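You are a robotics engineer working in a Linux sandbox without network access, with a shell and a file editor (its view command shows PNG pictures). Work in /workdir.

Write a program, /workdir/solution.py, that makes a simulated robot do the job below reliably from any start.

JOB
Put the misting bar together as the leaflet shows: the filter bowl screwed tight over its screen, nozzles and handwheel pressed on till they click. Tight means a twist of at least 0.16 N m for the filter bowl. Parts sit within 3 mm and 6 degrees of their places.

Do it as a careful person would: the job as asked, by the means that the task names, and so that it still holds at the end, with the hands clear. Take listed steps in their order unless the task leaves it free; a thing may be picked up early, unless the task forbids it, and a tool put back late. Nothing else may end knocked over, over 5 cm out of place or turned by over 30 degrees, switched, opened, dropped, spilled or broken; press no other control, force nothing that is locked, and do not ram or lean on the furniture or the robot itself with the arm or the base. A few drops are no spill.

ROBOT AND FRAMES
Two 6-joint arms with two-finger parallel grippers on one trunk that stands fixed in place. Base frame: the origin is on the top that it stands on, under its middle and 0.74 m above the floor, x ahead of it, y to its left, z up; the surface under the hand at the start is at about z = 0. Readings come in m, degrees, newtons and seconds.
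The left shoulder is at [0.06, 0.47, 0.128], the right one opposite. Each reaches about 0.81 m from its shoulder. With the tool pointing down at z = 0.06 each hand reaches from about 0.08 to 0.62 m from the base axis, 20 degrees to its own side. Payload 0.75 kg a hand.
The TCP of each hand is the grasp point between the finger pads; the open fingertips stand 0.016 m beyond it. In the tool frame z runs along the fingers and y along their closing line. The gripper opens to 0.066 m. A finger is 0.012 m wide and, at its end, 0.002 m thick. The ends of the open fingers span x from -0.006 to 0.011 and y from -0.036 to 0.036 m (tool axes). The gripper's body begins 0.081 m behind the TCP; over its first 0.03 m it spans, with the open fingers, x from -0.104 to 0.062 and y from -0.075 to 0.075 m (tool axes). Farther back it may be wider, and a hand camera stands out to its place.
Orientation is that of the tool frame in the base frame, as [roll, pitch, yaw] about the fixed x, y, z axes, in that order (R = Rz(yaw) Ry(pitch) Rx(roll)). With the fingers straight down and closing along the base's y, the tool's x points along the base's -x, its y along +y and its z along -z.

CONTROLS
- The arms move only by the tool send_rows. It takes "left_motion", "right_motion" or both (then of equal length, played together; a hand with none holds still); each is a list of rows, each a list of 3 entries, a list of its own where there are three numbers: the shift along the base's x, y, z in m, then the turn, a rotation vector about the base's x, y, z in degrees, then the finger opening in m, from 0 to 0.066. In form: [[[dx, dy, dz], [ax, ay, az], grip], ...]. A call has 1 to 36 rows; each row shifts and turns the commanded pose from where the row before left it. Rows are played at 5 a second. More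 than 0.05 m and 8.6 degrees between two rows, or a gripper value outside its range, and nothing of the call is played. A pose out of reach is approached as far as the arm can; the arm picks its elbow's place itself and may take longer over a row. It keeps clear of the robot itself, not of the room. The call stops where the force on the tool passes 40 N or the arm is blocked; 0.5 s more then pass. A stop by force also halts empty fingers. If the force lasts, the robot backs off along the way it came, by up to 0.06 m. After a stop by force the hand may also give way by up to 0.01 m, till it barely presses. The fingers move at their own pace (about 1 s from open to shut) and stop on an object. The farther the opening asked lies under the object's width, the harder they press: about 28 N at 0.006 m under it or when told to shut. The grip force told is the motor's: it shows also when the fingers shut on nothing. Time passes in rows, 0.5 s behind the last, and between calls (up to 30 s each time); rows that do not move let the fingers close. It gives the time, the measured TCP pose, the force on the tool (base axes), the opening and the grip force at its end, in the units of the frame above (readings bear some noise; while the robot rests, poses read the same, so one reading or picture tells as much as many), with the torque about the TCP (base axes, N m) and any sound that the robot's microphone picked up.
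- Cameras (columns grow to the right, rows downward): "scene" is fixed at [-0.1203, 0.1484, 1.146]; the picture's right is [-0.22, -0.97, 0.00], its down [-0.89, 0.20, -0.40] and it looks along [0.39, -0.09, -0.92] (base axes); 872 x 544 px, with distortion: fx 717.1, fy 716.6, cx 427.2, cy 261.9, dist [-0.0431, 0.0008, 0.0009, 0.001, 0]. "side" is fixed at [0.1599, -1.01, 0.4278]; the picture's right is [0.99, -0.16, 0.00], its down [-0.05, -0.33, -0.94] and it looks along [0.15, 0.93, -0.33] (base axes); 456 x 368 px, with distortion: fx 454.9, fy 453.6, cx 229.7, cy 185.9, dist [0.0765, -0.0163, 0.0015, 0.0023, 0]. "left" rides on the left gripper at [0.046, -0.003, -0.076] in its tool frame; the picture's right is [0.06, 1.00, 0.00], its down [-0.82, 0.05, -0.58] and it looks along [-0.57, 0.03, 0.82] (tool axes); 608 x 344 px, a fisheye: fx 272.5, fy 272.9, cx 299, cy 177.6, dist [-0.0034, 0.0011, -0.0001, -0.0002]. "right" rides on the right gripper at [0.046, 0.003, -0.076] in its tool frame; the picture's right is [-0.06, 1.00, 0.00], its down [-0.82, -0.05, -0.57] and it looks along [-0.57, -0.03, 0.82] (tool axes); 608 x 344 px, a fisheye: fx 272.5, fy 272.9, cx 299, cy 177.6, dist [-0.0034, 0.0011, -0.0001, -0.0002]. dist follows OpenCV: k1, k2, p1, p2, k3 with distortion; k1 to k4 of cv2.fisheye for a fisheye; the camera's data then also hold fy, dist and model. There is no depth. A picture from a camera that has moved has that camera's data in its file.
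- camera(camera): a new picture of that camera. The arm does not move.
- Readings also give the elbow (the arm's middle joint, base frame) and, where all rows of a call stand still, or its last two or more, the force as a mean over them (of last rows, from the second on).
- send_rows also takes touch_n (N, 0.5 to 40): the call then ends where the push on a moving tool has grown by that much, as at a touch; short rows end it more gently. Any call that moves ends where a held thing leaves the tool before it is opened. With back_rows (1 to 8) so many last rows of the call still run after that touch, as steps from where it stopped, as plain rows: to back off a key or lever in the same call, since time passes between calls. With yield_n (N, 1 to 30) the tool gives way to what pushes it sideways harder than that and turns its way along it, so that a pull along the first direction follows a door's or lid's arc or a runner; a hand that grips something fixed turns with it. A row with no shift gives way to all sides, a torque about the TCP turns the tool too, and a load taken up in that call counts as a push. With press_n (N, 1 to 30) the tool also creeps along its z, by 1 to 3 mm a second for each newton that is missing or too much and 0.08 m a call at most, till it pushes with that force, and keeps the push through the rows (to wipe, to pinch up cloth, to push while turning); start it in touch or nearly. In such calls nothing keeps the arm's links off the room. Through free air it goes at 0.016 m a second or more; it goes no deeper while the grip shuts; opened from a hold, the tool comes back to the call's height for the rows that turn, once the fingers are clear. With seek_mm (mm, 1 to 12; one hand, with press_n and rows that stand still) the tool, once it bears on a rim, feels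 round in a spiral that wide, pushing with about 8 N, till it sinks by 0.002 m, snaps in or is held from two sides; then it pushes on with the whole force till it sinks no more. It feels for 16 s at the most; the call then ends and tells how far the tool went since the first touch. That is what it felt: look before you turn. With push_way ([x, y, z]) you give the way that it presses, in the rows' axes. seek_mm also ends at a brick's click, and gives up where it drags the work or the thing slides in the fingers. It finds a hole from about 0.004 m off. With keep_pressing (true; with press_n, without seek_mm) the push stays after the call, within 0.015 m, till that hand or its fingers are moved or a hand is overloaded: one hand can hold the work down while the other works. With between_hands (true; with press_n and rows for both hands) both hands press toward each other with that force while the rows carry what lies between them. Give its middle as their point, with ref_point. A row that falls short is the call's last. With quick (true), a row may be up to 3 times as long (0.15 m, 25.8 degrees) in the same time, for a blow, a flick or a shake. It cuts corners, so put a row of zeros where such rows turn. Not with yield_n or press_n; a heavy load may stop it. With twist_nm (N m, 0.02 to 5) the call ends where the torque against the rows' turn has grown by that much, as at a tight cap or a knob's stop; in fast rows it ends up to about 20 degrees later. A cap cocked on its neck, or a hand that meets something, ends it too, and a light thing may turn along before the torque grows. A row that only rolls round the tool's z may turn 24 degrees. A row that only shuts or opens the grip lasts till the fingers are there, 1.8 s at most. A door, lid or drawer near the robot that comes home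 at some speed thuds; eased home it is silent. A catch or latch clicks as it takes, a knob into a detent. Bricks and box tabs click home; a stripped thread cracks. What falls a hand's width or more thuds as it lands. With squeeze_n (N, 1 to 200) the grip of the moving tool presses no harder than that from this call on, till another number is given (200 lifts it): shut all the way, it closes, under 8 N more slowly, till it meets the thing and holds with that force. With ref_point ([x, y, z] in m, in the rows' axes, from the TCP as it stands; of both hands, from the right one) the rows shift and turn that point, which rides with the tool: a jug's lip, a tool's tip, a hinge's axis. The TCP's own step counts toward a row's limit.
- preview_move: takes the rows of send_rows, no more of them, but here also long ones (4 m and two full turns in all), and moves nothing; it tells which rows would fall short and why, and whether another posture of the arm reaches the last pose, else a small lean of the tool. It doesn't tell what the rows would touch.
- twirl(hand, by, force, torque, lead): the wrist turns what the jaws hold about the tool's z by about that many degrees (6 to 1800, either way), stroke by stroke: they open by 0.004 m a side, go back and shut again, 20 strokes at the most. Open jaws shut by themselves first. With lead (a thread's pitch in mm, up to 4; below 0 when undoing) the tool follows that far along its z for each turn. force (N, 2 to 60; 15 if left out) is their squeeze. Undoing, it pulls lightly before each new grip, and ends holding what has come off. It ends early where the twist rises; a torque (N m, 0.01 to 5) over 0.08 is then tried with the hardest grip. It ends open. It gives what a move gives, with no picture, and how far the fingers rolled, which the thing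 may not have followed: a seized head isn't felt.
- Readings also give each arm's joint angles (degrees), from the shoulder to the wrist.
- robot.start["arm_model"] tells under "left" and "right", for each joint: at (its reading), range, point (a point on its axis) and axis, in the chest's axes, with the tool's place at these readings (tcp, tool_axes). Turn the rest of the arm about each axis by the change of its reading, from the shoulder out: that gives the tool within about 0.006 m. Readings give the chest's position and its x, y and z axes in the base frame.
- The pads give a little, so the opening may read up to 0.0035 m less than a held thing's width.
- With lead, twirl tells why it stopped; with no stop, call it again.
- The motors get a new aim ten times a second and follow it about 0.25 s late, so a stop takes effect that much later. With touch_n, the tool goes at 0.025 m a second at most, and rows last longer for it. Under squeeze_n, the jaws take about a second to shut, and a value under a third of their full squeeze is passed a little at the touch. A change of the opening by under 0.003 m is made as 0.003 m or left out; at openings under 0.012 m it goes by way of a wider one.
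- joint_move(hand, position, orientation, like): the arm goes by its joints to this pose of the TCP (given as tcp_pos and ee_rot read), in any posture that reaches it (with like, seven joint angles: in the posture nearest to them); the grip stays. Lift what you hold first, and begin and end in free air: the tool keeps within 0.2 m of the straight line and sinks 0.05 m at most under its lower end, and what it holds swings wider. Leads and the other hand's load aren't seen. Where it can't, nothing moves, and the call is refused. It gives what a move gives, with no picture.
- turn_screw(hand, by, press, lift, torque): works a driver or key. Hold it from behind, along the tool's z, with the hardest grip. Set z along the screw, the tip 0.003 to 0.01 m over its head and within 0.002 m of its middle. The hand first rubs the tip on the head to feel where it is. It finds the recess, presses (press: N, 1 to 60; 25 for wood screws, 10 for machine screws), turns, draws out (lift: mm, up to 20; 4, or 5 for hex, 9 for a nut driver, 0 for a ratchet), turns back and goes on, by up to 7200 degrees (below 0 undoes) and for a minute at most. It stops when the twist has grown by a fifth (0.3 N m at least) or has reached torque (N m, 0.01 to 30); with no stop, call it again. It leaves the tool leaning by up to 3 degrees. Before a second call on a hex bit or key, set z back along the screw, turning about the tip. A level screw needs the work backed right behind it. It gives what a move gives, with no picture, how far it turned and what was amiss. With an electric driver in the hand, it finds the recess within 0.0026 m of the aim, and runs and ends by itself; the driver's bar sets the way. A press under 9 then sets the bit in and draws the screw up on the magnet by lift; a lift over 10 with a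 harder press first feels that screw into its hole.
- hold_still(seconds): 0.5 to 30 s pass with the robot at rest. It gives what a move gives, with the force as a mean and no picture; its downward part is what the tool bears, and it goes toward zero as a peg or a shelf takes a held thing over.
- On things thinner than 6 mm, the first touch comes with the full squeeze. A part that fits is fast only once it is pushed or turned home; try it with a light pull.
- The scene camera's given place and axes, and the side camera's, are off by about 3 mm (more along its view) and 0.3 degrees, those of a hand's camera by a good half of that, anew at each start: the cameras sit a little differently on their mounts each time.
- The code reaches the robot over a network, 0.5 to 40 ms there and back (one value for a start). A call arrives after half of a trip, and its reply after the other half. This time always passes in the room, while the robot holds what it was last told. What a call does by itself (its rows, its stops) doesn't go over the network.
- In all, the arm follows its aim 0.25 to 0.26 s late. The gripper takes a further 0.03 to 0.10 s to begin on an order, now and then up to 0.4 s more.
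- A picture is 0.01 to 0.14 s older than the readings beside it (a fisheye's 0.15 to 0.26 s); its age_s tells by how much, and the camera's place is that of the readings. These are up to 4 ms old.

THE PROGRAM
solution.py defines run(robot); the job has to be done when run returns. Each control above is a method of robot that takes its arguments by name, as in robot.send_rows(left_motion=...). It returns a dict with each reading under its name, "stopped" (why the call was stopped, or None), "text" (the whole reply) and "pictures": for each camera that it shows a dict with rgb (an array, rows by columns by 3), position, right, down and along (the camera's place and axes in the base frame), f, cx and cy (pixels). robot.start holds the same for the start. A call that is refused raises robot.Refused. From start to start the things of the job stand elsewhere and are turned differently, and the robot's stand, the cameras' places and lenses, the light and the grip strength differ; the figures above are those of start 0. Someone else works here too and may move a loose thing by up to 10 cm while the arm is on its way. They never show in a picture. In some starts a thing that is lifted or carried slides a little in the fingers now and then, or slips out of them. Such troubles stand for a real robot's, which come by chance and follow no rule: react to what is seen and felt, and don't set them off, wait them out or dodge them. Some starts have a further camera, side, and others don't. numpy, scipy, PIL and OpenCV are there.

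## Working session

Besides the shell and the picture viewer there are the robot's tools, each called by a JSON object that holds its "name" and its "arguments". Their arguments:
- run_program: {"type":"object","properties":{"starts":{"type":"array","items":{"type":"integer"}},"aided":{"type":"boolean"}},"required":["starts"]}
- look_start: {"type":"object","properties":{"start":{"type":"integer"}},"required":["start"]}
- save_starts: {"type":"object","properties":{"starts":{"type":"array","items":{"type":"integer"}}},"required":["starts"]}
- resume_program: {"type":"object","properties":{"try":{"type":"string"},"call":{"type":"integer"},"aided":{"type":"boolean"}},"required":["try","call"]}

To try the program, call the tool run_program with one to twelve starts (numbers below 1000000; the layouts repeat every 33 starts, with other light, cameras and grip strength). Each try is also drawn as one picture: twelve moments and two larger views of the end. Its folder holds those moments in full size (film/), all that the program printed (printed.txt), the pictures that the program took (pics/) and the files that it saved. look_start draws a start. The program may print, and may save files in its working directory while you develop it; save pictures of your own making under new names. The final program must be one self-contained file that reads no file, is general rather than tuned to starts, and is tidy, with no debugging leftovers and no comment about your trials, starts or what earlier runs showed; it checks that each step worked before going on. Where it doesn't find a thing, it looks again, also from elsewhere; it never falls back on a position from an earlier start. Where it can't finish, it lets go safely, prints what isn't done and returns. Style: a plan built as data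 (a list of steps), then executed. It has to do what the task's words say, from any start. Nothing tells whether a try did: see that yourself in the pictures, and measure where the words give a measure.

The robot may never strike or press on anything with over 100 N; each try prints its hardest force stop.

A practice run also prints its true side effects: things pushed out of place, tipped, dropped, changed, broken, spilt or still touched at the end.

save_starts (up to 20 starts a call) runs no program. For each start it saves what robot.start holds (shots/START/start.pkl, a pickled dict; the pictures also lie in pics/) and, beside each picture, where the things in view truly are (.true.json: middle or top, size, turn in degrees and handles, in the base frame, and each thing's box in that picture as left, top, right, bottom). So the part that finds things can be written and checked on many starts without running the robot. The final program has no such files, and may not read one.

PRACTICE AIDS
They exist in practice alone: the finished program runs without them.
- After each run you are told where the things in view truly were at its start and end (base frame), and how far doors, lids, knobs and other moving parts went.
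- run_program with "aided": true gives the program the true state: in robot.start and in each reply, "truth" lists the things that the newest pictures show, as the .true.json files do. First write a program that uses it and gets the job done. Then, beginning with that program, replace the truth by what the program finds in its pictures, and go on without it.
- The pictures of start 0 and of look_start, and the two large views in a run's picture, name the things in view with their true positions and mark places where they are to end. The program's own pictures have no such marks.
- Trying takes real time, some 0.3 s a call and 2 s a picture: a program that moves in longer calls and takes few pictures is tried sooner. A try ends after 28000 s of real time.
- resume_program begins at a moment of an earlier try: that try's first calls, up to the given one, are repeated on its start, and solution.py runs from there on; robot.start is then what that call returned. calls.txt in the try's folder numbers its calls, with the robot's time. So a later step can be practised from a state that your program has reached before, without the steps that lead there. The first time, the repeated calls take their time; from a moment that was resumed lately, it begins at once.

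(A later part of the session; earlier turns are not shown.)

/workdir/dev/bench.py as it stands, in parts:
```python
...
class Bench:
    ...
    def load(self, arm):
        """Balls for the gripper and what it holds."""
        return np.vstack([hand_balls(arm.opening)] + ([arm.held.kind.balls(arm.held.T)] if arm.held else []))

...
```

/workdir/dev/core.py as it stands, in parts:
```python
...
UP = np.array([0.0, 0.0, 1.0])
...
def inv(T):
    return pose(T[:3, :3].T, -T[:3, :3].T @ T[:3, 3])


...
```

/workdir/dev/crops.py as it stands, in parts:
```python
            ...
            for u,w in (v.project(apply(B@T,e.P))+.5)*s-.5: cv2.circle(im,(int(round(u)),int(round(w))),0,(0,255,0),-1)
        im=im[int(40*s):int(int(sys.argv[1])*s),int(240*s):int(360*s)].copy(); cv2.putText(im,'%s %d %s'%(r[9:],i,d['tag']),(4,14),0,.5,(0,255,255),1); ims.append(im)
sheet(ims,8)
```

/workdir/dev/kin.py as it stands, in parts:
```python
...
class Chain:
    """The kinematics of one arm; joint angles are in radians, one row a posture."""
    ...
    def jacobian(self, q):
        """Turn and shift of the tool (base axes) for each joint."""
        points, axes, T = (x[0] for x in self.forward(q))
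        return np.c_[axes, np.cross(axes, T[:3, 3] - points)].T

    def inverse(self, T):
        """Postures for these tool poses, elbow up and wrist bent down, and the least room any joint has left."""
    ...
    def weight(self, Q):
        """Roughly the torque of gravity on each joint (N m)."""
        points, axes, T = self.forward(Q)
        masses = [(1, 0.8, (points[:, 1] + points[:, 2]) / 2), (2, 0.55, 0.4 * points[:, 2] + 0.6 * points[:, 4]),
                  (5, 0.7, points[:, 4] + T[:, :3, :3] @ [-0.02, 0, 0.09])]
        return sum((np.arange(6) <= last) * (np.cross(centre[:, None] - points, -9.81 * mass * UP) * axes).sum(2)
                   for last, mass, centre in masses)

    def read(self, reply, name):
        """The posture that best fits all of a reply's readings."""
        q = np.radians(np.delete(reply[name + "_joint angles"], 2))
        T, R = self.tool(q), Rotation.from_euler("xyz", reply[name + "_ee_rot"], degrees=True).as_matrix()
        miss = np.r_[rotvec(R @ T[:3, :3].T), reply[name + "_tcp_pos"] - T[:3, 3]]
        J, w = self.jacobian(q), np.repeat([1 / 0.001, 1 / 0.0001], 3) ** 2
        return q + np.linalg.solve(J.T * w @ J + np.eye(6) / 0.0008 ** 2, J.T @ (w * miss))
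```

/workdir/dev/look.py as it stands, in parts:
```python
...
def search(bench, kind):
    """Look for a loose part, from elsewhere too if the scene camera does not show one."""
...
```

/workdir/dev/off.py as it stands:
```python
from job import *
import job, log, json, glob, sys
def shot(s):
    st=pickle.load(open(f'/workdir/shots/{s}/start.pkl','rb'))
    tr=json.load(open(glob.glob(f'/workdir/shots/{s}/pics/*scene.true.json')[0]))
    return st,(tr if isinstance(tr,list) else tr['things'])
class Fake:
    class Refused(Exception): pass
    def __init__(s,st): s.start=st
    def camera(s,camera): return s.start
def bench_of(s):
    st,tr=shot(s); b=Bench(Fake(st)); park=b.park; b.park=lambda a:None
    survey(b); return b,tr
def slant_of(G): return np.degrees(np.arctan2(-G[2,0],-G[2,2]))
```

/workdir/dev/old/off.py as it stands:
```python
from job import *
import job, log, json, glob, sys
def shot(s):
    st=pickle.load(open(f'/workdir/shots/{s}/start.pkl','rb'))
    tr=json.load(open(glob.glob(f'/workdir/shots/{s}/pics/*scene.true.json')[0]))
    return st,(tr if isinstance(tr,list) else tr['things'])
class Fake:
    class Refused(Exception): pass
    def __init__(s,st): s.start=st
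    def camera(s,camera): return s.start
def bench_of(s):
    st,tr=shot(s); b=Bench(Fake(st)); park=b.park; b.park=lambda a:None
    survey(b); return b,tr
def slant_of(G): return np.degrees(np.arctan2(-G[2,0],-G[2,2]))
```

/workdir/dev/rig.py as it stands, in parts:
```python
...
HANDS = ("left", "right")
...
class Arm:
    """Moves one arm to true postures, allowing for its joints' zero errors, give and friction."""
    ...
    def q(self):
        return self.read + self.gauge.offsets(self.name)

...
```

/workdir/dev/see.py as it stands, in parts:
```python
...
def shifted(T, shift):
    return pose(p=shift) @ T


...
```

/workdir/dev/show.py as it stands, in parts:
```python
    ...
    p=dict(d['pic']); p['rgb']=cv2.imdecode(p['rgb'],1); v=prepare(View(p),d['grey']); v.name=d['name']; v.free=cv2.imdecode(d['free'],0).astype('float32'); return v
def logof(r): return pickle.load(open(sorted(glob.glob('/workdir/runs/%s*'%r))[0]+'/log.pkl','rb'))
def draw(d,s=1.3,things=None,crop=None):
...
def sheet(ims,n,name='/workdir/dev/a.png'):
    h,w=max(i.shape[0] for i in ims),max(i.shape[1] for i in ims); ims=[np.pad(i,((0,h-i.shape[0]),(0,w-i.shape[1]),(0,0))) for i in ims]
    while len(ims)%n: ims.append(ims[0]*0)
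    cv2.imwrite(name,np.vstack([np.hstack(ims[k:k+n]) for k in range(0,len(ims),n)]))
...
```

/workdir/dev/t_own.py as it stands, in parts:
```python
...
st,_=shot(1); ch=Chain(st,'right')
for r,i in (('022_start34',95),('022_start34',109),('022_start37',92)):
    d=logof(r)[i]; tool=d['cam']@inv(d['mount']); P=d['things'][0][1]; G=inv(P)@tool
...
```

```bash
cd /workdir/dev && python3 - <<'E'
import re,glob,numpy as np,collections
D=collections.defaultdict(list)
for f in glob.glob('../runs/022*/out.txt'):
    for l in open(f):
        m=re.search(r'seat (.*?) (\d\.\d+) \[(.*)\]',l)
        if m and float(m.group(2))>.45: D[re.sub(r' \d','',m.group(1))].append(float(m.group(3).split()[5]))
for k,v in D.items(): print(k,np.sort(v).round(1).tolist())
E
grep -h -B14 "riser 1 is not home" ../runs/022_start41/out.txt | cut -c1-120;  grep -h -B8 "no free way" ../runs/022_start59/out.txt | cut -c1-140; grep -h -B5 -A3 "not where it was" ../runs/022_start3[48]/out.txt | cut -c1-140
```

```text
the handwheel [-0.2, 0.3, 0.3, 0.3, 0.5, 0.5, 0.5, 0.5, 0.7, 0.8, 0.9, 1.0, 1.4, 1.6, 1.7, 1.8, 2.9, 3.6]
the filter screen [-0.9, -0.4, -0.4, -0.2, -0.2, -0.2, -0.2, -0.1, -0.1, -0.0, 0.1, 0.2, 2.8, 3.1, 3.3, 3.4, 3.4, 3.5, 3.5, 3.9, 4.0, 4.1, 4.1, 4.2, 4.2, 4.9, 6.3]
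the filter bowl [-2.6, 0.4, 0.5, 0.5, 0.7, 0.9, 1.0]
the tight filter bowl [-0.5, -0.4, 0.0, 0.2, 0.2, 0.3, 0.6, 0.8, 1.0, 1.0, 1.0, 1.1, 1.2, 1.2, 1.4, 1.9, 2.0, 5.8]
riser [-1.2, -1.0, -0.7, -0.5, -0.2, -0.2, -0.1, -0.1, 0.0, 0.1, 0.1, 0.3, 0.4, 0.4, 0.5, 0.5, 0.5, 0.6, 0.6, 0.6, 0.6, 0.6, 0.8, 0.8, 0.8, 0.9, 1.0, 1.0, 1.0, 1.3, 1.5, 1.5, 1.5, 1.7, 1.8, 2.2, 2.2, 2.4, 2.4, 2.4, 2.6, 2.8, 2.9, 3.0, 3.0, 3.6, 4.2, 4.2, 6.1]
nozzle [-1.0, -0.9, -0.9, -0.6, -0.4, -0.4, -0.4, -0.4, -0.3, -0.2, -0.2, -0.1, -0.1, 0.1, 0.2, 0.2, 0.2, 0.2, 0.3, 0.3, 0.4, 0.4, 0.6, 0.6, 0.6, 0.6, 0.6, 0.7, 0.7, 0.8, 0.9, 1.0, 1.0, 1.0, 1.0, 1.0, 1.0, 1.0, 1.0, 1.1, 1.1, 1.1, 1.1, 1.2, 1.2, 1.2, 1.3, 1.4, 1.4, 1.5, 1.5, 1.6, 1.7, 1.7, 1.8, 1.8, 1.9, 1.9, 2.0, 2.6]
 427     held 232 0.44 0.6 [-1.83 -0.29  0.96] SLID #46
 433     pipe right 0.62 357 [ 0.19 -0.02  0.03  0.01  0.24  0.23] #47
 433     seat riser 1 0.71 [ 0.59  1.37 -0.    0.46 -0.15  6.07] #48
 446     pipe left 0.54 308 [ 0.    0.   -0.05  1.16 -0.09 -0.29] #49
 454       push 0 h 8.99 side [ 0.2  -0.54] [ 1.6 -3.8  1.1] open 0.0
 455       push 0 h 9.0 side [ 0.22 -0.49] [ 2.3 -3.2  2.4] open 0.0
 457       push 7.0 h 9.01 side [ 0.3  -0.43] [ 1.1 -0.7  6.7] open 0.0
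 458       push 14.0 h 8.89 side [ 0.16 -0.16] [ 0.3 -1.6 12.1] open 0.0
 459       push 21.0 h 8.88 side [0.06 0.33] [ 1.9 -1.2 16.6] open 0.0
 461       push 26.0 h 8.39 side [-0.64  1.3 ] [ 1.  -1.5 18.7] open 0.0
 462       push 31.0 h 5.58 side [-0.82  1.66] [ 0.7 -1.1 18.3] open 0.0
 464       push 36.0 h 1.53 side [-1.32  2.44] [ 0.8  0.2 20. ] open 0.0
 465       push 36.0 h 1.45 side [-1.18  2.43] [ 1.7 -1.1 23.9] open 0.0
 466       push 41.0 h 1.45 side [-1.15  2.6 ] [ 1.2 -0.5 24. ] open 0.0
 473 TROUBLE riser 1 is not home on its seat
 617     shut miss [-0.9  -3.41 -3.54] F [-0.78 -0.29  1.6 ] open 18.8 32.7
 617     ref 0.77 [ 0.01  2.21  0.36 -0.08  0.07  0.11] #70
 619   seating right inf
 619   set down nozzle [ 120.  -100.     9.9] tilt 90 head 100 sc 1.00
 632     held 282 0.88 0.89 [-0.02 -0.08  0.22]  #71
 648   stock right #72
 648       nozzle [ 122.1 -100.6   10.3] tilt 92 head 98 sc 0.83
 648   grasp nozzle [ 122.1 -100.6   10.3] tilt 92 head 98 sc 0.83 left 1.96 slant -75 38.0
 655 TROUBLE there is no free way for the left arm
  78   stock left #14
  78       dwheel [231.3 279.7  21.4] tilt 0 head -159 sc 0.92
  78       r bowl [341.8 360.8  40.1] tilt 0 head -145 sc 0.80
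  78   grasp dwheel [231.3 279.7  21.4] tilt 0 head -159 sc 0.92 left 0.26 slant 0 57.0
  92     pre dwheel [229.5 279.8  21.1] tilt 4 head -176 sc 0.92 0.02 [-1.81  0.11 -0.26] #15
  92 TROUBLE the handwheel is not where it was
  92 STEP press the handwheel on 1 (real 119 s)
  97     pipe scene 0.81 268 [-0.03 -0.04 -0.03  0.06 -0.04 -0.05] #16
  97   stock scene #17
--
 820 STEP press nozzle 4 on 0 (real 913 s)
 829   stock right #94
 829       nozzle [ 338.8 -421.9   17.4] tilt 87 head -173 sc 0.61
 829   grasp nozzle [ 338.8 -421.9   17.4] tilt 87 head -173 sc 0.61 right 2.86 slant -90 38.0
 832     pre nozzle [ 338.2 -421.7   18.9] tilt 91 head -172 sc 0.61 0.45 [-0.53  0.23  1.56] #95
 832 TROUBLE the nozzle is not where it was
 832 STEP press nozzle 4 on 1 (real 923 s)
 837     pipe scene 0.62 390 [ 0.11  0.04 -0.03 -0.32  0.82  0.13] #96
 837   stock scene #97
 837       nozzle [ 338.6 -421.3   18. ] tilt 89 head -176 sc 0.62
 844   stock right #98
 844       nozzle [ 338.4 -423.6   16.2] tilt 90 head 178 sc 0.62
 844   grasp nozzle [ 338.4 -423.6   16.2] tilt 90 head 178 sc 0.62 right 3.71 slant 75 38.0
 853     pre nozzle [ 338.3 -421.6   13.2] tilt 87 head -174 sc 0.62 0.45 [-0.13  2.03 -3.02] #99
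 853 TROUBLE the nozzle is not where it was
 853 STEP press nozzle 4 on 2 (real 939 s)
 864     pipe scene 0.62 389 [ 0.08  0.02 -0.01 -0.23  0.54  0.17] #100
 864   stock scene #101
```

```bash
cd /workdir/dev && export OMP_NUM_THREADS=1 OPENBLAS_NUM_THREADS=1; grep -h -B32 "riser 1 is not home" ../runs/022_start41/out.txt | head -20| cut -c1-120; grep -h -A14 "no free way" ../runs/022_start59/out.txt | cut -c1-140; cat > t_v.py <<'E'
from show import *
ims=[]
for r,ii in (('022_start38',(94,95,98,99)),('022_start34',(14,15))):
    L=logof(r)
    for i in ii:
        things=L[i]['things']
        if L[i]['tag']=='stock': things=[min(things,key=lambda t:np.linalg.norm(t[1][:3,3]-L[i+1]['things'][0][1][:3,3]))]
        im=draw(L[i],3,things=things,crop=250); cv2.putText(im,'%s %d %s'%(r,i,L[i]['tag']),(4,18),0,.6,(0,255,255),2); ims.append(im)
sheet(ims,3)
E
python3 t_v.py
```

```text
 395     shut miss [-0.02 -0.43  0.26] F [ 0.28 -0.26  2.77] open 10.5 33.2
 395     ref 0.43 [ 0.35 -3.23  0.01  1.55  0.03 -4.03] #43
 397   seating right 0.24
 407     held 232 0.66 0.67 [-0.04 -0.2   0.02]  #44
 407     pipe right 0.84 127 [ 0.13 -0.   -0.07 -0.47  0.82 -0.06] #45
 409     lined up miss [ 0.32 -0.61 -0.32] F [2.47 4.56 0.5 ] open 10.5 33.1
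 411       push 0 h 20.76 side [ 0.66 -0.16] [3.9 5.  1.3] open 10.5
 412       push 0 h 18.88 side [0.3  0.44] [2.9 3.9 0.6] open 10.5
 413       push 0 h 18.83 side [0.22 0.39] [2.7 5.1 1.4] open 10.5
 414       push 7.0 h 18.84 side [0.31 0.38] [0.9 1.9 5.4] open 10.5
 416       push 14.0 h 18.82 side [0.37 0.4 ] [ 0.5  0.4 10.8] open 10.5
 417       push 21.0 h 18.82 side [0.37 0.4 ] [ 0.7  1.5 13.5] open 10.5
 418       push 28.0 h 15.15 side [-0.79 -1.27] [ 1.7  2.8 14.8] open 10.5
 419       push 28.0 h 15.06 side [-0.77 -1.28] [ 0.6  1.3 16.7] open 10.5
 421       push 33.0 h 12.09 side [-0.67 -1.34] [ 2.3  3.6 17.8] open 10.5
 422       push 38.0 h 8.86 side [-0.59 -1.75] [ 1.7  3.  19.5] open 10.5
 423       push 38.0 h 7.45 side [-0.6  -1.87] [ 2.5  4.4 23.6] open 10.5
 425       push 43.0 h 7.35 side [-0.61 -1.78] [ 2.1  4.5 21.8] open 10.5
 427     held 232 0.44 0.6 [-1.83 -0.29  0.96] SLID #46
 433     pipe right 0.62 357 [ 0.19 -0.02  0.03  0.01  0.24  0.23] #47
 655 TROUBLE there is no free way for the left arm
 655 STEP press nozzle 1 on 1 (real 706 s)
 655     pipe scene 0.77 455 [ 0.02  0.    0.01 -0.03 -0.14  0.54] #73
 655   stock scene #74
 655       nozzle [ 148.6 -275.7    9.9] tilt 90 head 129 sc 0.86
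 655       nozzle [ 504.8 -393.7    9.8] tilt 90 head -33 sc 0.85
 655       nozzle [333.4 -51.2   9.9] tilt 90 head -156 sc 0.82
 663   stock right #75
 663       nozzle [ 148.1 -275.5    9.7] tilt 90 head 130 sc 0.83
 663   grasp nozzle [ 148.1 -275.5    9.7] tilt 90 head 130 sc 0.83 right 1.54 slant -45 38.0
 673     pre nozzle [ 148.3 -276.    10. ] tilt 90 head 131 sc 0.83 0.94 [ 0.24 -0.46  0.34] #76
 678     at grasp miss [-0.4  -0.03  0.96] F [-0.46  0.54  0.68] open 37.6 0.0
 680     shut miss [ 0.42 -0.62  0.93] F [0.12 0.3  1.01] open 18.8 33.4
 680     ref 0.94 [ 0.15 -0.17  0.62  0.06  0.05 -0.87] #77
 682   seating right 1.28
```

View /workdir/dev/a.png

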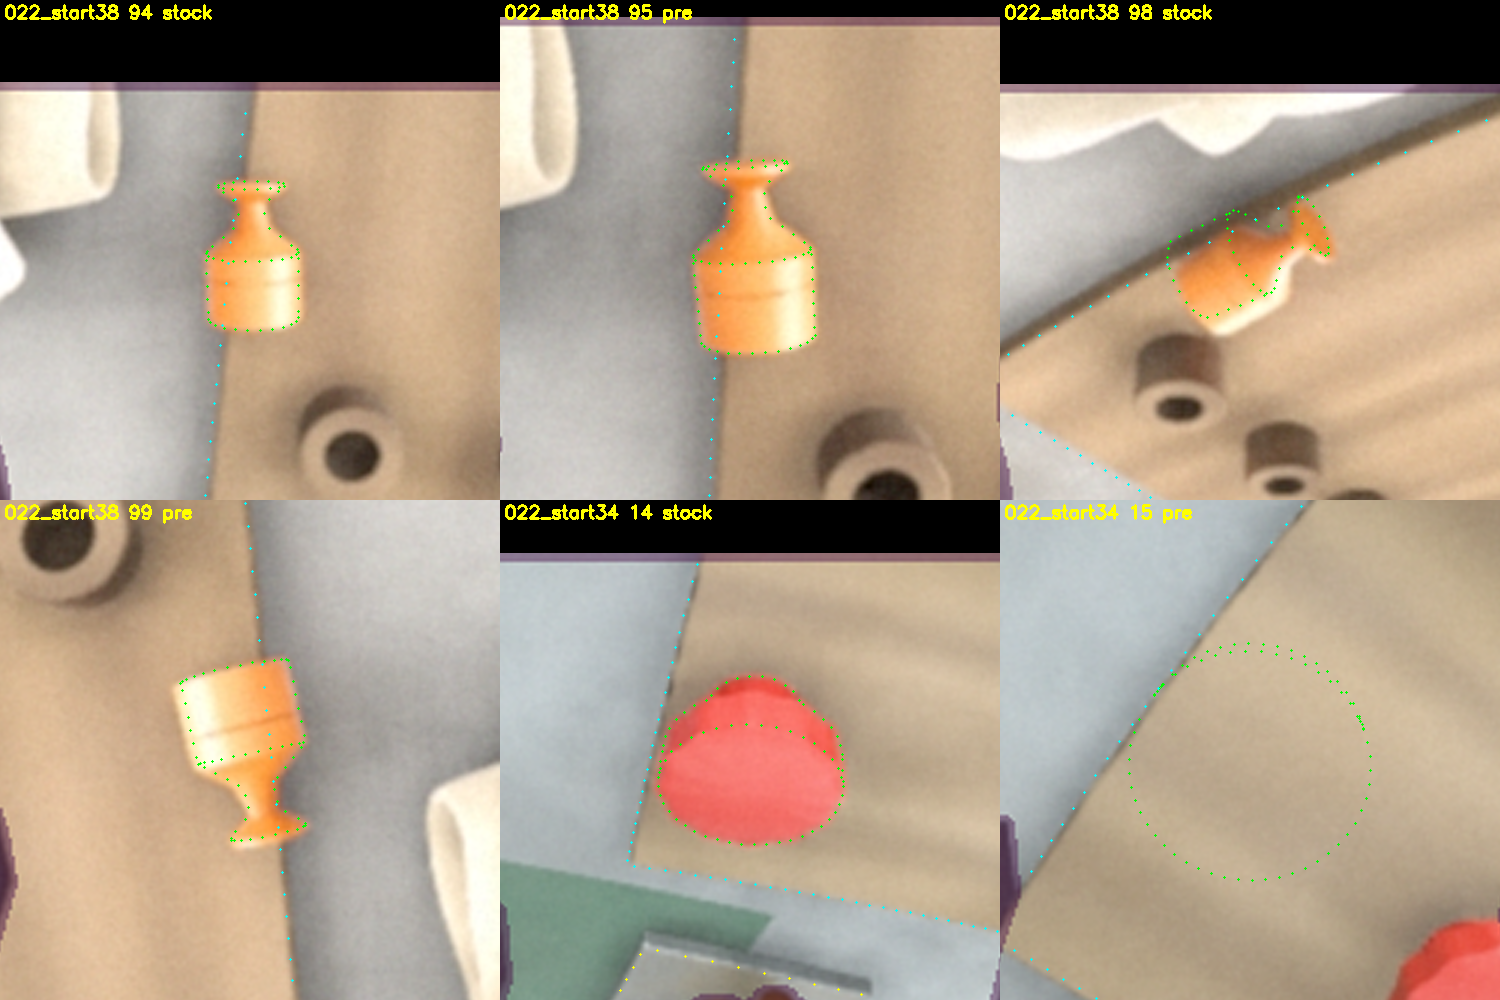

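```bash
cd /workdir/dev && python3 - <<'E'
import re,glob,numpy as np,collections
for f in sorted(glob.glob('../runs/022*/out.txt')):
    step='';arm='';out=[];cur=None
    for l in open(f):
        if 'STEP' in l: step=re.search(r'(wheel|screen|bowl|riser \d|nozzle \d)',l); step=step.group(1).replace('riser ','r').replace('nozzle ','n') if step else ''
        m=re.search(r'pipe (left|right)',l)
        if m: arm=m.group(1)[0].upper()
        m=re.search(r'push (\S+) h (\S+) side \[(.*?)\] \[(.*?)\]',l)
        if m: cur=(float(m.group(1)),float(m.group(4).split()[2]))
        elif cur and 'heard' not in l:
            if cur[0]>20: out.append('%s%s %.0f/%.0f'%(step,arm,cur[1],cur[0]))
            cur=None
    print(f[11:19],'  '.join(out))
E
```

```text
_start3/ wheelL 22/21  r1R 37/33  r2R 32/26  r3R 30/28  r4R 38/31  n1R 22/26  n2R 16/21  n3R 18/21  n4R 15/21
_start34 wheelL 20/21  r1R 36/31  r2R 31/33  r3R 36/32  r4R 35/30  n1R 23/26  n2R 18/21  n3R 18/21
_start37 r1R 36/31  r2R 32/31  r3R 39/31  r4R 27/26  n1R 24/26  n2R 21/26  n3R 16/21  n4R 18/21
_start38 wheelL 21/21  r1R 32/29  r2R 30/26  r3R 33/31  r4R 33/31  n1L 21/26  n2R 24/26  n3R 14/21  n4R 17/21
_start40 
_start41 wheelL 22/21  r1R 22/43  r1L 24/41  r1L 28/43  r2R 37/31  r3R 29/31  r4R 33/29  n1R 23/26  n2R 18/21  n3R 18/21  n4R 18/21
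_start45 wheelL 21/21  r1R 30/26  r2R 30/26  r3R 27/26  r4R 35/29  n1R 17/21  n2R 22/26
_start52 wheelL 21/21  r1R 30/32  r1L 25/43  r1L 24/41  r1L 24/41  r1L 27/43  r1L 25/43  r1L 23/41  r1L 28/44  r2R 27/28  r3R 30/26  r4R 32/26  n1R 21/26  n2R 15/21  n3L 21/26  n4R 15/21
_start59 wheelL 21/21  r1R 33/31  r2R 34/32  r3R 31/31  r4R 39/32  n1R 18/21  n2R 18/21  n3R 20/21  n4R 17/21
_start65 wheelL 28/24  r1R 29/30  r2R 33/32  r3R 35/33  r4R 31/30  n1R 23/26  n2R 17/21  n3R 17/21  n4R 22/26
```

```bash
cd /workdir/dev && export OMP_NUM_THREADS=1 OPENBLAS_NUM_THREADS=1; cat > t_c.py <<'E'
from show import *
from off import shot
import re
st,_=shot(1); ch={n:Chain(st,n) for n in HANDS}; print(np.degrees(ch['left'].limits).tolist())
for r in ('022_start41','022_start52','022_start3','022_start37','022_start34','022_start59','022_start65'):
    L=logof(r if r!='022_start3' else '022_start3') if r!='022_start3' else pickle.load(open('/workdir/runs/022_start3/log.pkl','rb')); txt=open('/workdir/runs/'+r+'/out.txt').read()
    seg=txt[txt.index('STEP push riser 1 into its socket 0'):txt.index('STEP push riser 2 into its socket 0')]
    for m in list(re.finditer(r'pipe (left|right) .*#(\d+)\n(.*lined.*\n)?((.*push .*\n)+)',seg))[:2]:
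        d=L[int(m.group(2))]; tool=d['cam']@inv(d['mount']); c=ch[m.group(1)]; T=shifted(tool,-UP*.045); q=c.inverse(T)[0][0]; J=c.jacobian(q)[3:]
        print(r,m.group(1),T[:3,3].round(3),np.degrees(q).round(0),'Czz',(J@np.diag(Arm.GIVE)@J.T)[2]*1000,'tau/N',J[2],'grav',c.weight(q[None])[0],m.group(4).split('\n')[-2][5:].strip()[:70])
E
python3 t_c.py; grep -n "" ../runs/022_start41/calls.txt | awk -F'[ :]+' '1' | sed -n '/ 41[0-9]\.[0-9]/p' | head -5 | cut -c1-300
```

```text
[[-175.0, 175.0], [-104.0, 70.0], [2.0, 178.0], [-175.0, 175.0], [-105.00000000000001, 126.0], [-175.0, 175.0]]
022_start41 right [0.31 0.02 0.1 ] [63. 43. 49. -0. 88. -7.] Czz [0.11 0.21 1.23] tau/N [ 0.   -0.55 -0.3  -0.    0.    0.  ] grav [ 0.    7.18  3.16 -0.02  0.13 -0.  ] push 43.0 h 7.35 side [-0.61 -1.78] [ 2.1  4.5 21.8] open 10.5
022_start41 left [0.31 0.01 0.17] [61. 35. 49.  0. 95.  2.] Czz [ 0.04 -0.07  1.14] tau/N [-0.   -0.52 -0.3   0.   -0.    0.  ] grav [0.   6.74 3.16 0.01 0.14 0.  ] push 41.0 h 1.45 side [-1.15  2.6 ] [ 1.2 -0.5 24. ] open 0.0
022_start52 right [0.29 0.01 0.1 ] [ 63.  38.  57.   4.  83. 114.] Czz [0.1  0.26 1.2 ] tau/N [ 0.   -0.54 -0.3   0.01 -0.   -0.  ] grav [ 0.    6.75  2.97  0.09 -0.04 -0.  ] push 31.8 h 5.65 side [ 0.74 -0.54] [ 0.   1.3 30.1] open 10.6
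022_start52 left [0.29 0.01 0.17] [63. 32. 55.  0. 93.  2.] Czz [ 0.04 -0.09  1.1 ] tau/N [-0.   -0.51 -0.3   0.   -0.   -0.  ] grav [0.   6.56 3.16 0.   0.14 0.  ] push 43.0 h -0.3 side [-2.26  2.79] [-0.5 -0.5 25.4] open 0.0
022_start3 right [0.25 0.01 0.1 ] [69. 37. 59.  0. 86.  4.] Czz [0.08 0.21 1.12] tau/N [ 0.   -0.52 -0.29  0.    0.01  0.  ] grav [ 0.    6.82  3.12  0.01  0.11 -0.  ] push 33.3 h -4.21 side [-0.03  1.17] [ 1.1 -0.4 36.6] open 10.5
022_start37 right [0.24 0.01 0.1 ] [69. 34. 64. -0. 82. -9.] Czz [0.09 0.25 1.11] tau/N [ 0.   -0.51 -0.3  -0.    0.   -0.  ] grav [ 0.    6.66  3.13 -0.02  0.13 -0.  ] push 31.0 h -4.9 side [ 0.12 -0.02] [ 0.2 -2.5 35.5] open 10.6
022_start34 right [0.28 0.   0.09] [ 66.  39.  57.  -1.  88. -13.] Czz [0.09 0.19 1.11] tau/N [ 0.   -0.52 -0.28 -0.    0.01 -0.  ] grav [ 0.    6.89  3.1  -0.02  0.09  0.  ] push 31.0 h -0.6 side [0.27 0.15] [-0.1  0.2 36.2] open 10.4
022_start59 right [0.25 0.02 0.1 ] [69. 38. 58. -0. 85. -4.] Czz [0.09 0.23 1.17] tau/N [ 0.   -0.53 -0.3  -0.    0.   -0.  ] grav [ 0.    6.9   3.15 -0.01  0.13 -0.  ] push 31.1 h -5.02 side [-0.46  0.55] [ 0.3 -1.8 32.6] open 10.4
022_start65 right [0.25 0.   0.1 ] [68. 33. 67.  0. 80. -3.] Czz [0.1  0.25 1.1 ] tau/N [ 0.   -0.51 -0.3   0.    0.    0.  ] grav [ 0.    6.59  3.12 -0.01  0.14  0.  ] push 30.2 h -5.63 side [0.09 0.88] [-0.7 -1.9 28.6] open 10.6
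197:197 411.0 s send_rows
198:198 412.2 s send_rows
199:199 413.3 s send_rows
200:200 414.7 s send_rows
201:201 416.0 s send_rows
```

```bash
cd /workdir/dev && sed -n '203,210p' ../runs/022_start41/calls.txt; cat > ../solution.py <<'E'
import numpy as np
def show(r):
    print(r['right_tcp_pos'],r['right_ft_force'],r['right_ft_torque'],r['right_joint angles'],r['stopped'])
def run(robot):
    print(robot.start['text'][:900]); show(robot.start)
    for dz in (0,-4,-4,-4,-4,-4,-4):
        r=robot.send_rows(right_motion=[[[0,0,dz/1000],[0,0,0],0]]+[[[0,0,0],[0,0,0],0]]*2); show(r)
        if r['stopped']: break
    print(r['text'][:900])
E
```

```text
203 418.7 s send_rows
204 419.9 s send_rows
205 421.2 s send_rows
206 422.6 s send_rows
207 423.7 s send_rows
208 425.1 s send_rows
209 427.8 s send_rows
210 427.9 s camera
```

{"name": "resume_program", "arguments": {"try": "022_start41", "call": 208}}

```text
start 41: the program ran to its end; ended at 433 s after 7 calls; force stops 0; side effects: mist riser is still touched; picture: runs/023_start41/film.png
truly, at the start (base frame, m): misting pipe middle [0.311, 0.014, 0.04], turned -89.0 degrees; black riser middle [0.435, -0.237, 0.053], turned -90.0 degrees; black riser middle [0.435, -0.289, 0.053], turned -90.0 degrees; black riser middle [0.435, -0.341, 0.053], turned -90.0 degrees; black riser middle [0.435, -0.393, 0.053], turned -90.0 degrees; filter screen middle [0.43, 0.265, 0.037], turned -90.0 degrees; orange mist nozzle middle [0.531, -0.258, 0.01], turned -170.0 degrees; orange mist nozzle middle [0.297, -0.275, 0.018], turned 85.0 degrees; orange mist nozzle middle [0.334, -0.213, 0.018], turned 126.0 degrees; orange mist nozzle middle [0.583, -0.277, 0.01], turned -115.0 degrees; filter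 bowl middle [0.43, 0.36, 0.04], turned 180.0 degrees; red handwheel middle [0.418, 0.044, 0.014], turned 159.0 degrees; seed cloth middle [0.326, -0.501, 0.024], its own corners [[0.227, -0.481, 0.014], [0.301, -0.509, 0.001], [0.419, -0.518, 0.001], [0.319, -0.46, 0.038]], 14% lying open; parts board middle [0.39, -0.315, 0.012], turned -90.0 degrees; parts board middle [0.39, 0.33, 0.004], turned -90.0 degrees
truly, at the end (base frame, m): misting pipe middle [0.311, 0.014, 0.04], turned -89.0 degrees; black riser middle [0.435, -0.237, 0.053], turned -90.0 degrees; black riser middle [0.435, -0.289, 0.053], turned -90.0 degrees; black riser middle [0.434, -0.341, 0.053], turned -90.0 degrees; black riser middle [0.311, 0.015, 0.092], turned -111.0 degrees; filter screen middle [0.31, 0.076, 0.085], turned -119.0 degrees; orange mist nozzle middle [0.531, -0.258, 0.01], turned -170.0 degrees; orange mist nozzle middle [0.294, -0.275, 0.018], turned 175.0 degrees; orange mist nozzle middle [0.332, -0.214, 0.018], turned -144.0 degrees; orange mist nozzle middle [0.583, -0.277, 0.01], turned -115.0 degrees; filter bowl middle [0.31, 0.077, 0.088], turned 148.0 degrees; red handwheel middle [0.309, 0.139, 0.08], turned 160.0 degrees; leaflet middle [0.58, 0.005, 0.133], turned -90.0 degrees; parts board middle [0.39, 0.33, 0.004], turned -90.0 degrees; parts board middle [0.39, -0.315, 0.012], turned -90.0 degrees
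 0.4726, 0.3532]
left_ee_rot: [-178.6, 29.5, -177.9]
left_ft_force: [1.8, -0.5, 1.8]
left_mean force: [1.16, -0.76, 0.99]
left_ft_torque: [0.02, 0.03, 0.01]
left_opening: 0.0659
left_grasp_force: 0.1
left_joint angles: [-1.1, -24.3, 0.0, 94.6, 0.9, 80.2, 0.7]
left_elbow: [-0.009, 0.4689, 0.4262]
right_tcp_pos: [0.3102, 0.02, 0.1059]
right_ee_rot: [-178.0, 0.5, -109.8]
right_ft_force: [3.3, 3.8, 22.2]
right_mean force: [2.98, 4.13, 21.96]
right_ft_torque: [-0.07, -0.03, -0.02]
right_opening: 0.0105
right_grasp_force: 33.1
right_joint angles: [63.6, 42.9, 0.0, 47.4, -1.9, 89.0, -6.6]
right_elbow: [0.17, -0.248, 0.307]
right joints allow a turn about the tool's z of: [180.0, -160.0]
chest position: [0.0001, 0.0, 0.1279]
chest axes: [[1.0, 0.0, 0.0002], [0.0, 1.0, 0.0], [-0.0002, 0.0, 1.0]]
[0.3102, 0.02, 0.1059] [3.3, 3.8, 22.2] [-0.07, -0.03, -0.02] [63.6, 42.9, 0.0, 47.4, -1.9, 89.0, -6.6] None
[0.3102, 0.02, 0.1058] [2.7, 4.9, 22.3] [-0.1, 0.01, -0.02] [63.6, 42.9, 0.0, 47.4, -1.9, 89.0, -6.6] None
[0.3103, 0.02, 0.1046] [1.5, 3.7, 24.5] [-0.11, -0.01, 0.01] [63.6, 42.9, 0.0, 47.7, -1.9, 88.7, -6.6] None
[0.3108, 0.0206, 0.0968] [2.6, 2.8, 20.8] [-0.11, 0.01, -0.06] [63.6, 43.7, 0.0, 47.8, -1.9, 88.4, -6.6] None
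[0.3107, 0.0205, 0.0932] [2.9, 5.4, 26.5] [-0.09, 0.01, 0.04] [63.6, 43.4, 0.0, 48.9, -1.9, 87.3, -6.6] None
[0.3105, 0.0205, 0.0928] [1.5, 2.9, 30.1] [-0.11, 0.09, 0.0] [63.6, 43.3, 0.0, 49.3, -1.9, 86.8, -6.6] None
[0.3106, 0.0205, 0.0927] [1.6, 0.8, 32.4] [-0.17, 0.08, 0.0] [63.6, 43.0, 0.0, 49.8, -1.9, 86.4, -6.6] None
[0.3108, 0.021, 0.0926] [1.6, 0.3, 36.7] [-0.31, 0.06, 0.05] [63.6, 42.9, 0.0, 50.1, -1.9, 86.0, -6.6] None
time_s: 433.1
left_tcp_pos: [0.3721, 0.4726, 0.3532]
left_ee_rot: [-178.6, 29.5, -177.9]
left_ft_force: [0.9, -0.3, 1.0]
left_mean force: [1.33, -0.25, 1.19]
left_ft_torque: [-0.05, 0.01, 0.06]
left_opening: 0.0659
left_grasp_force: 0.0
left_joint angles: [-1.1, -24.3, 0.0, 94.6, 0.9, 80.2, 0.7]
left_elbow: [-0.009, 0.4689, 0.4262]
right_tcp_pos: [0.3108, 0.021, 0.0926]
right_ee_rot: [-178.0, 0.9, -109.7]
right_ft_force: [1.6, 0.3, 36.7]
right_mean force: [0.95, 1.06, 35.72]
right_ft_torque: [-0.31, 0.06, 0.05]
right_opening: 0.0105
right_grasp_force: 33.1
right_joint angles: [63.6, 42.9, 0.0, 50.1, -1.9, 86.0, -6.6]
right_elbow: [0.17, -0.2479, 0.307]
right joints allow a turn about the tool's z of: [180.0, -160.0]
chest position: [0.0001, 0.0, 0.1279]
chest axes: [[1.0, 0.0, 0.0004], [0.0, 1.0, 0.0], [-0.0004, 0.0, 1.0]]
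```

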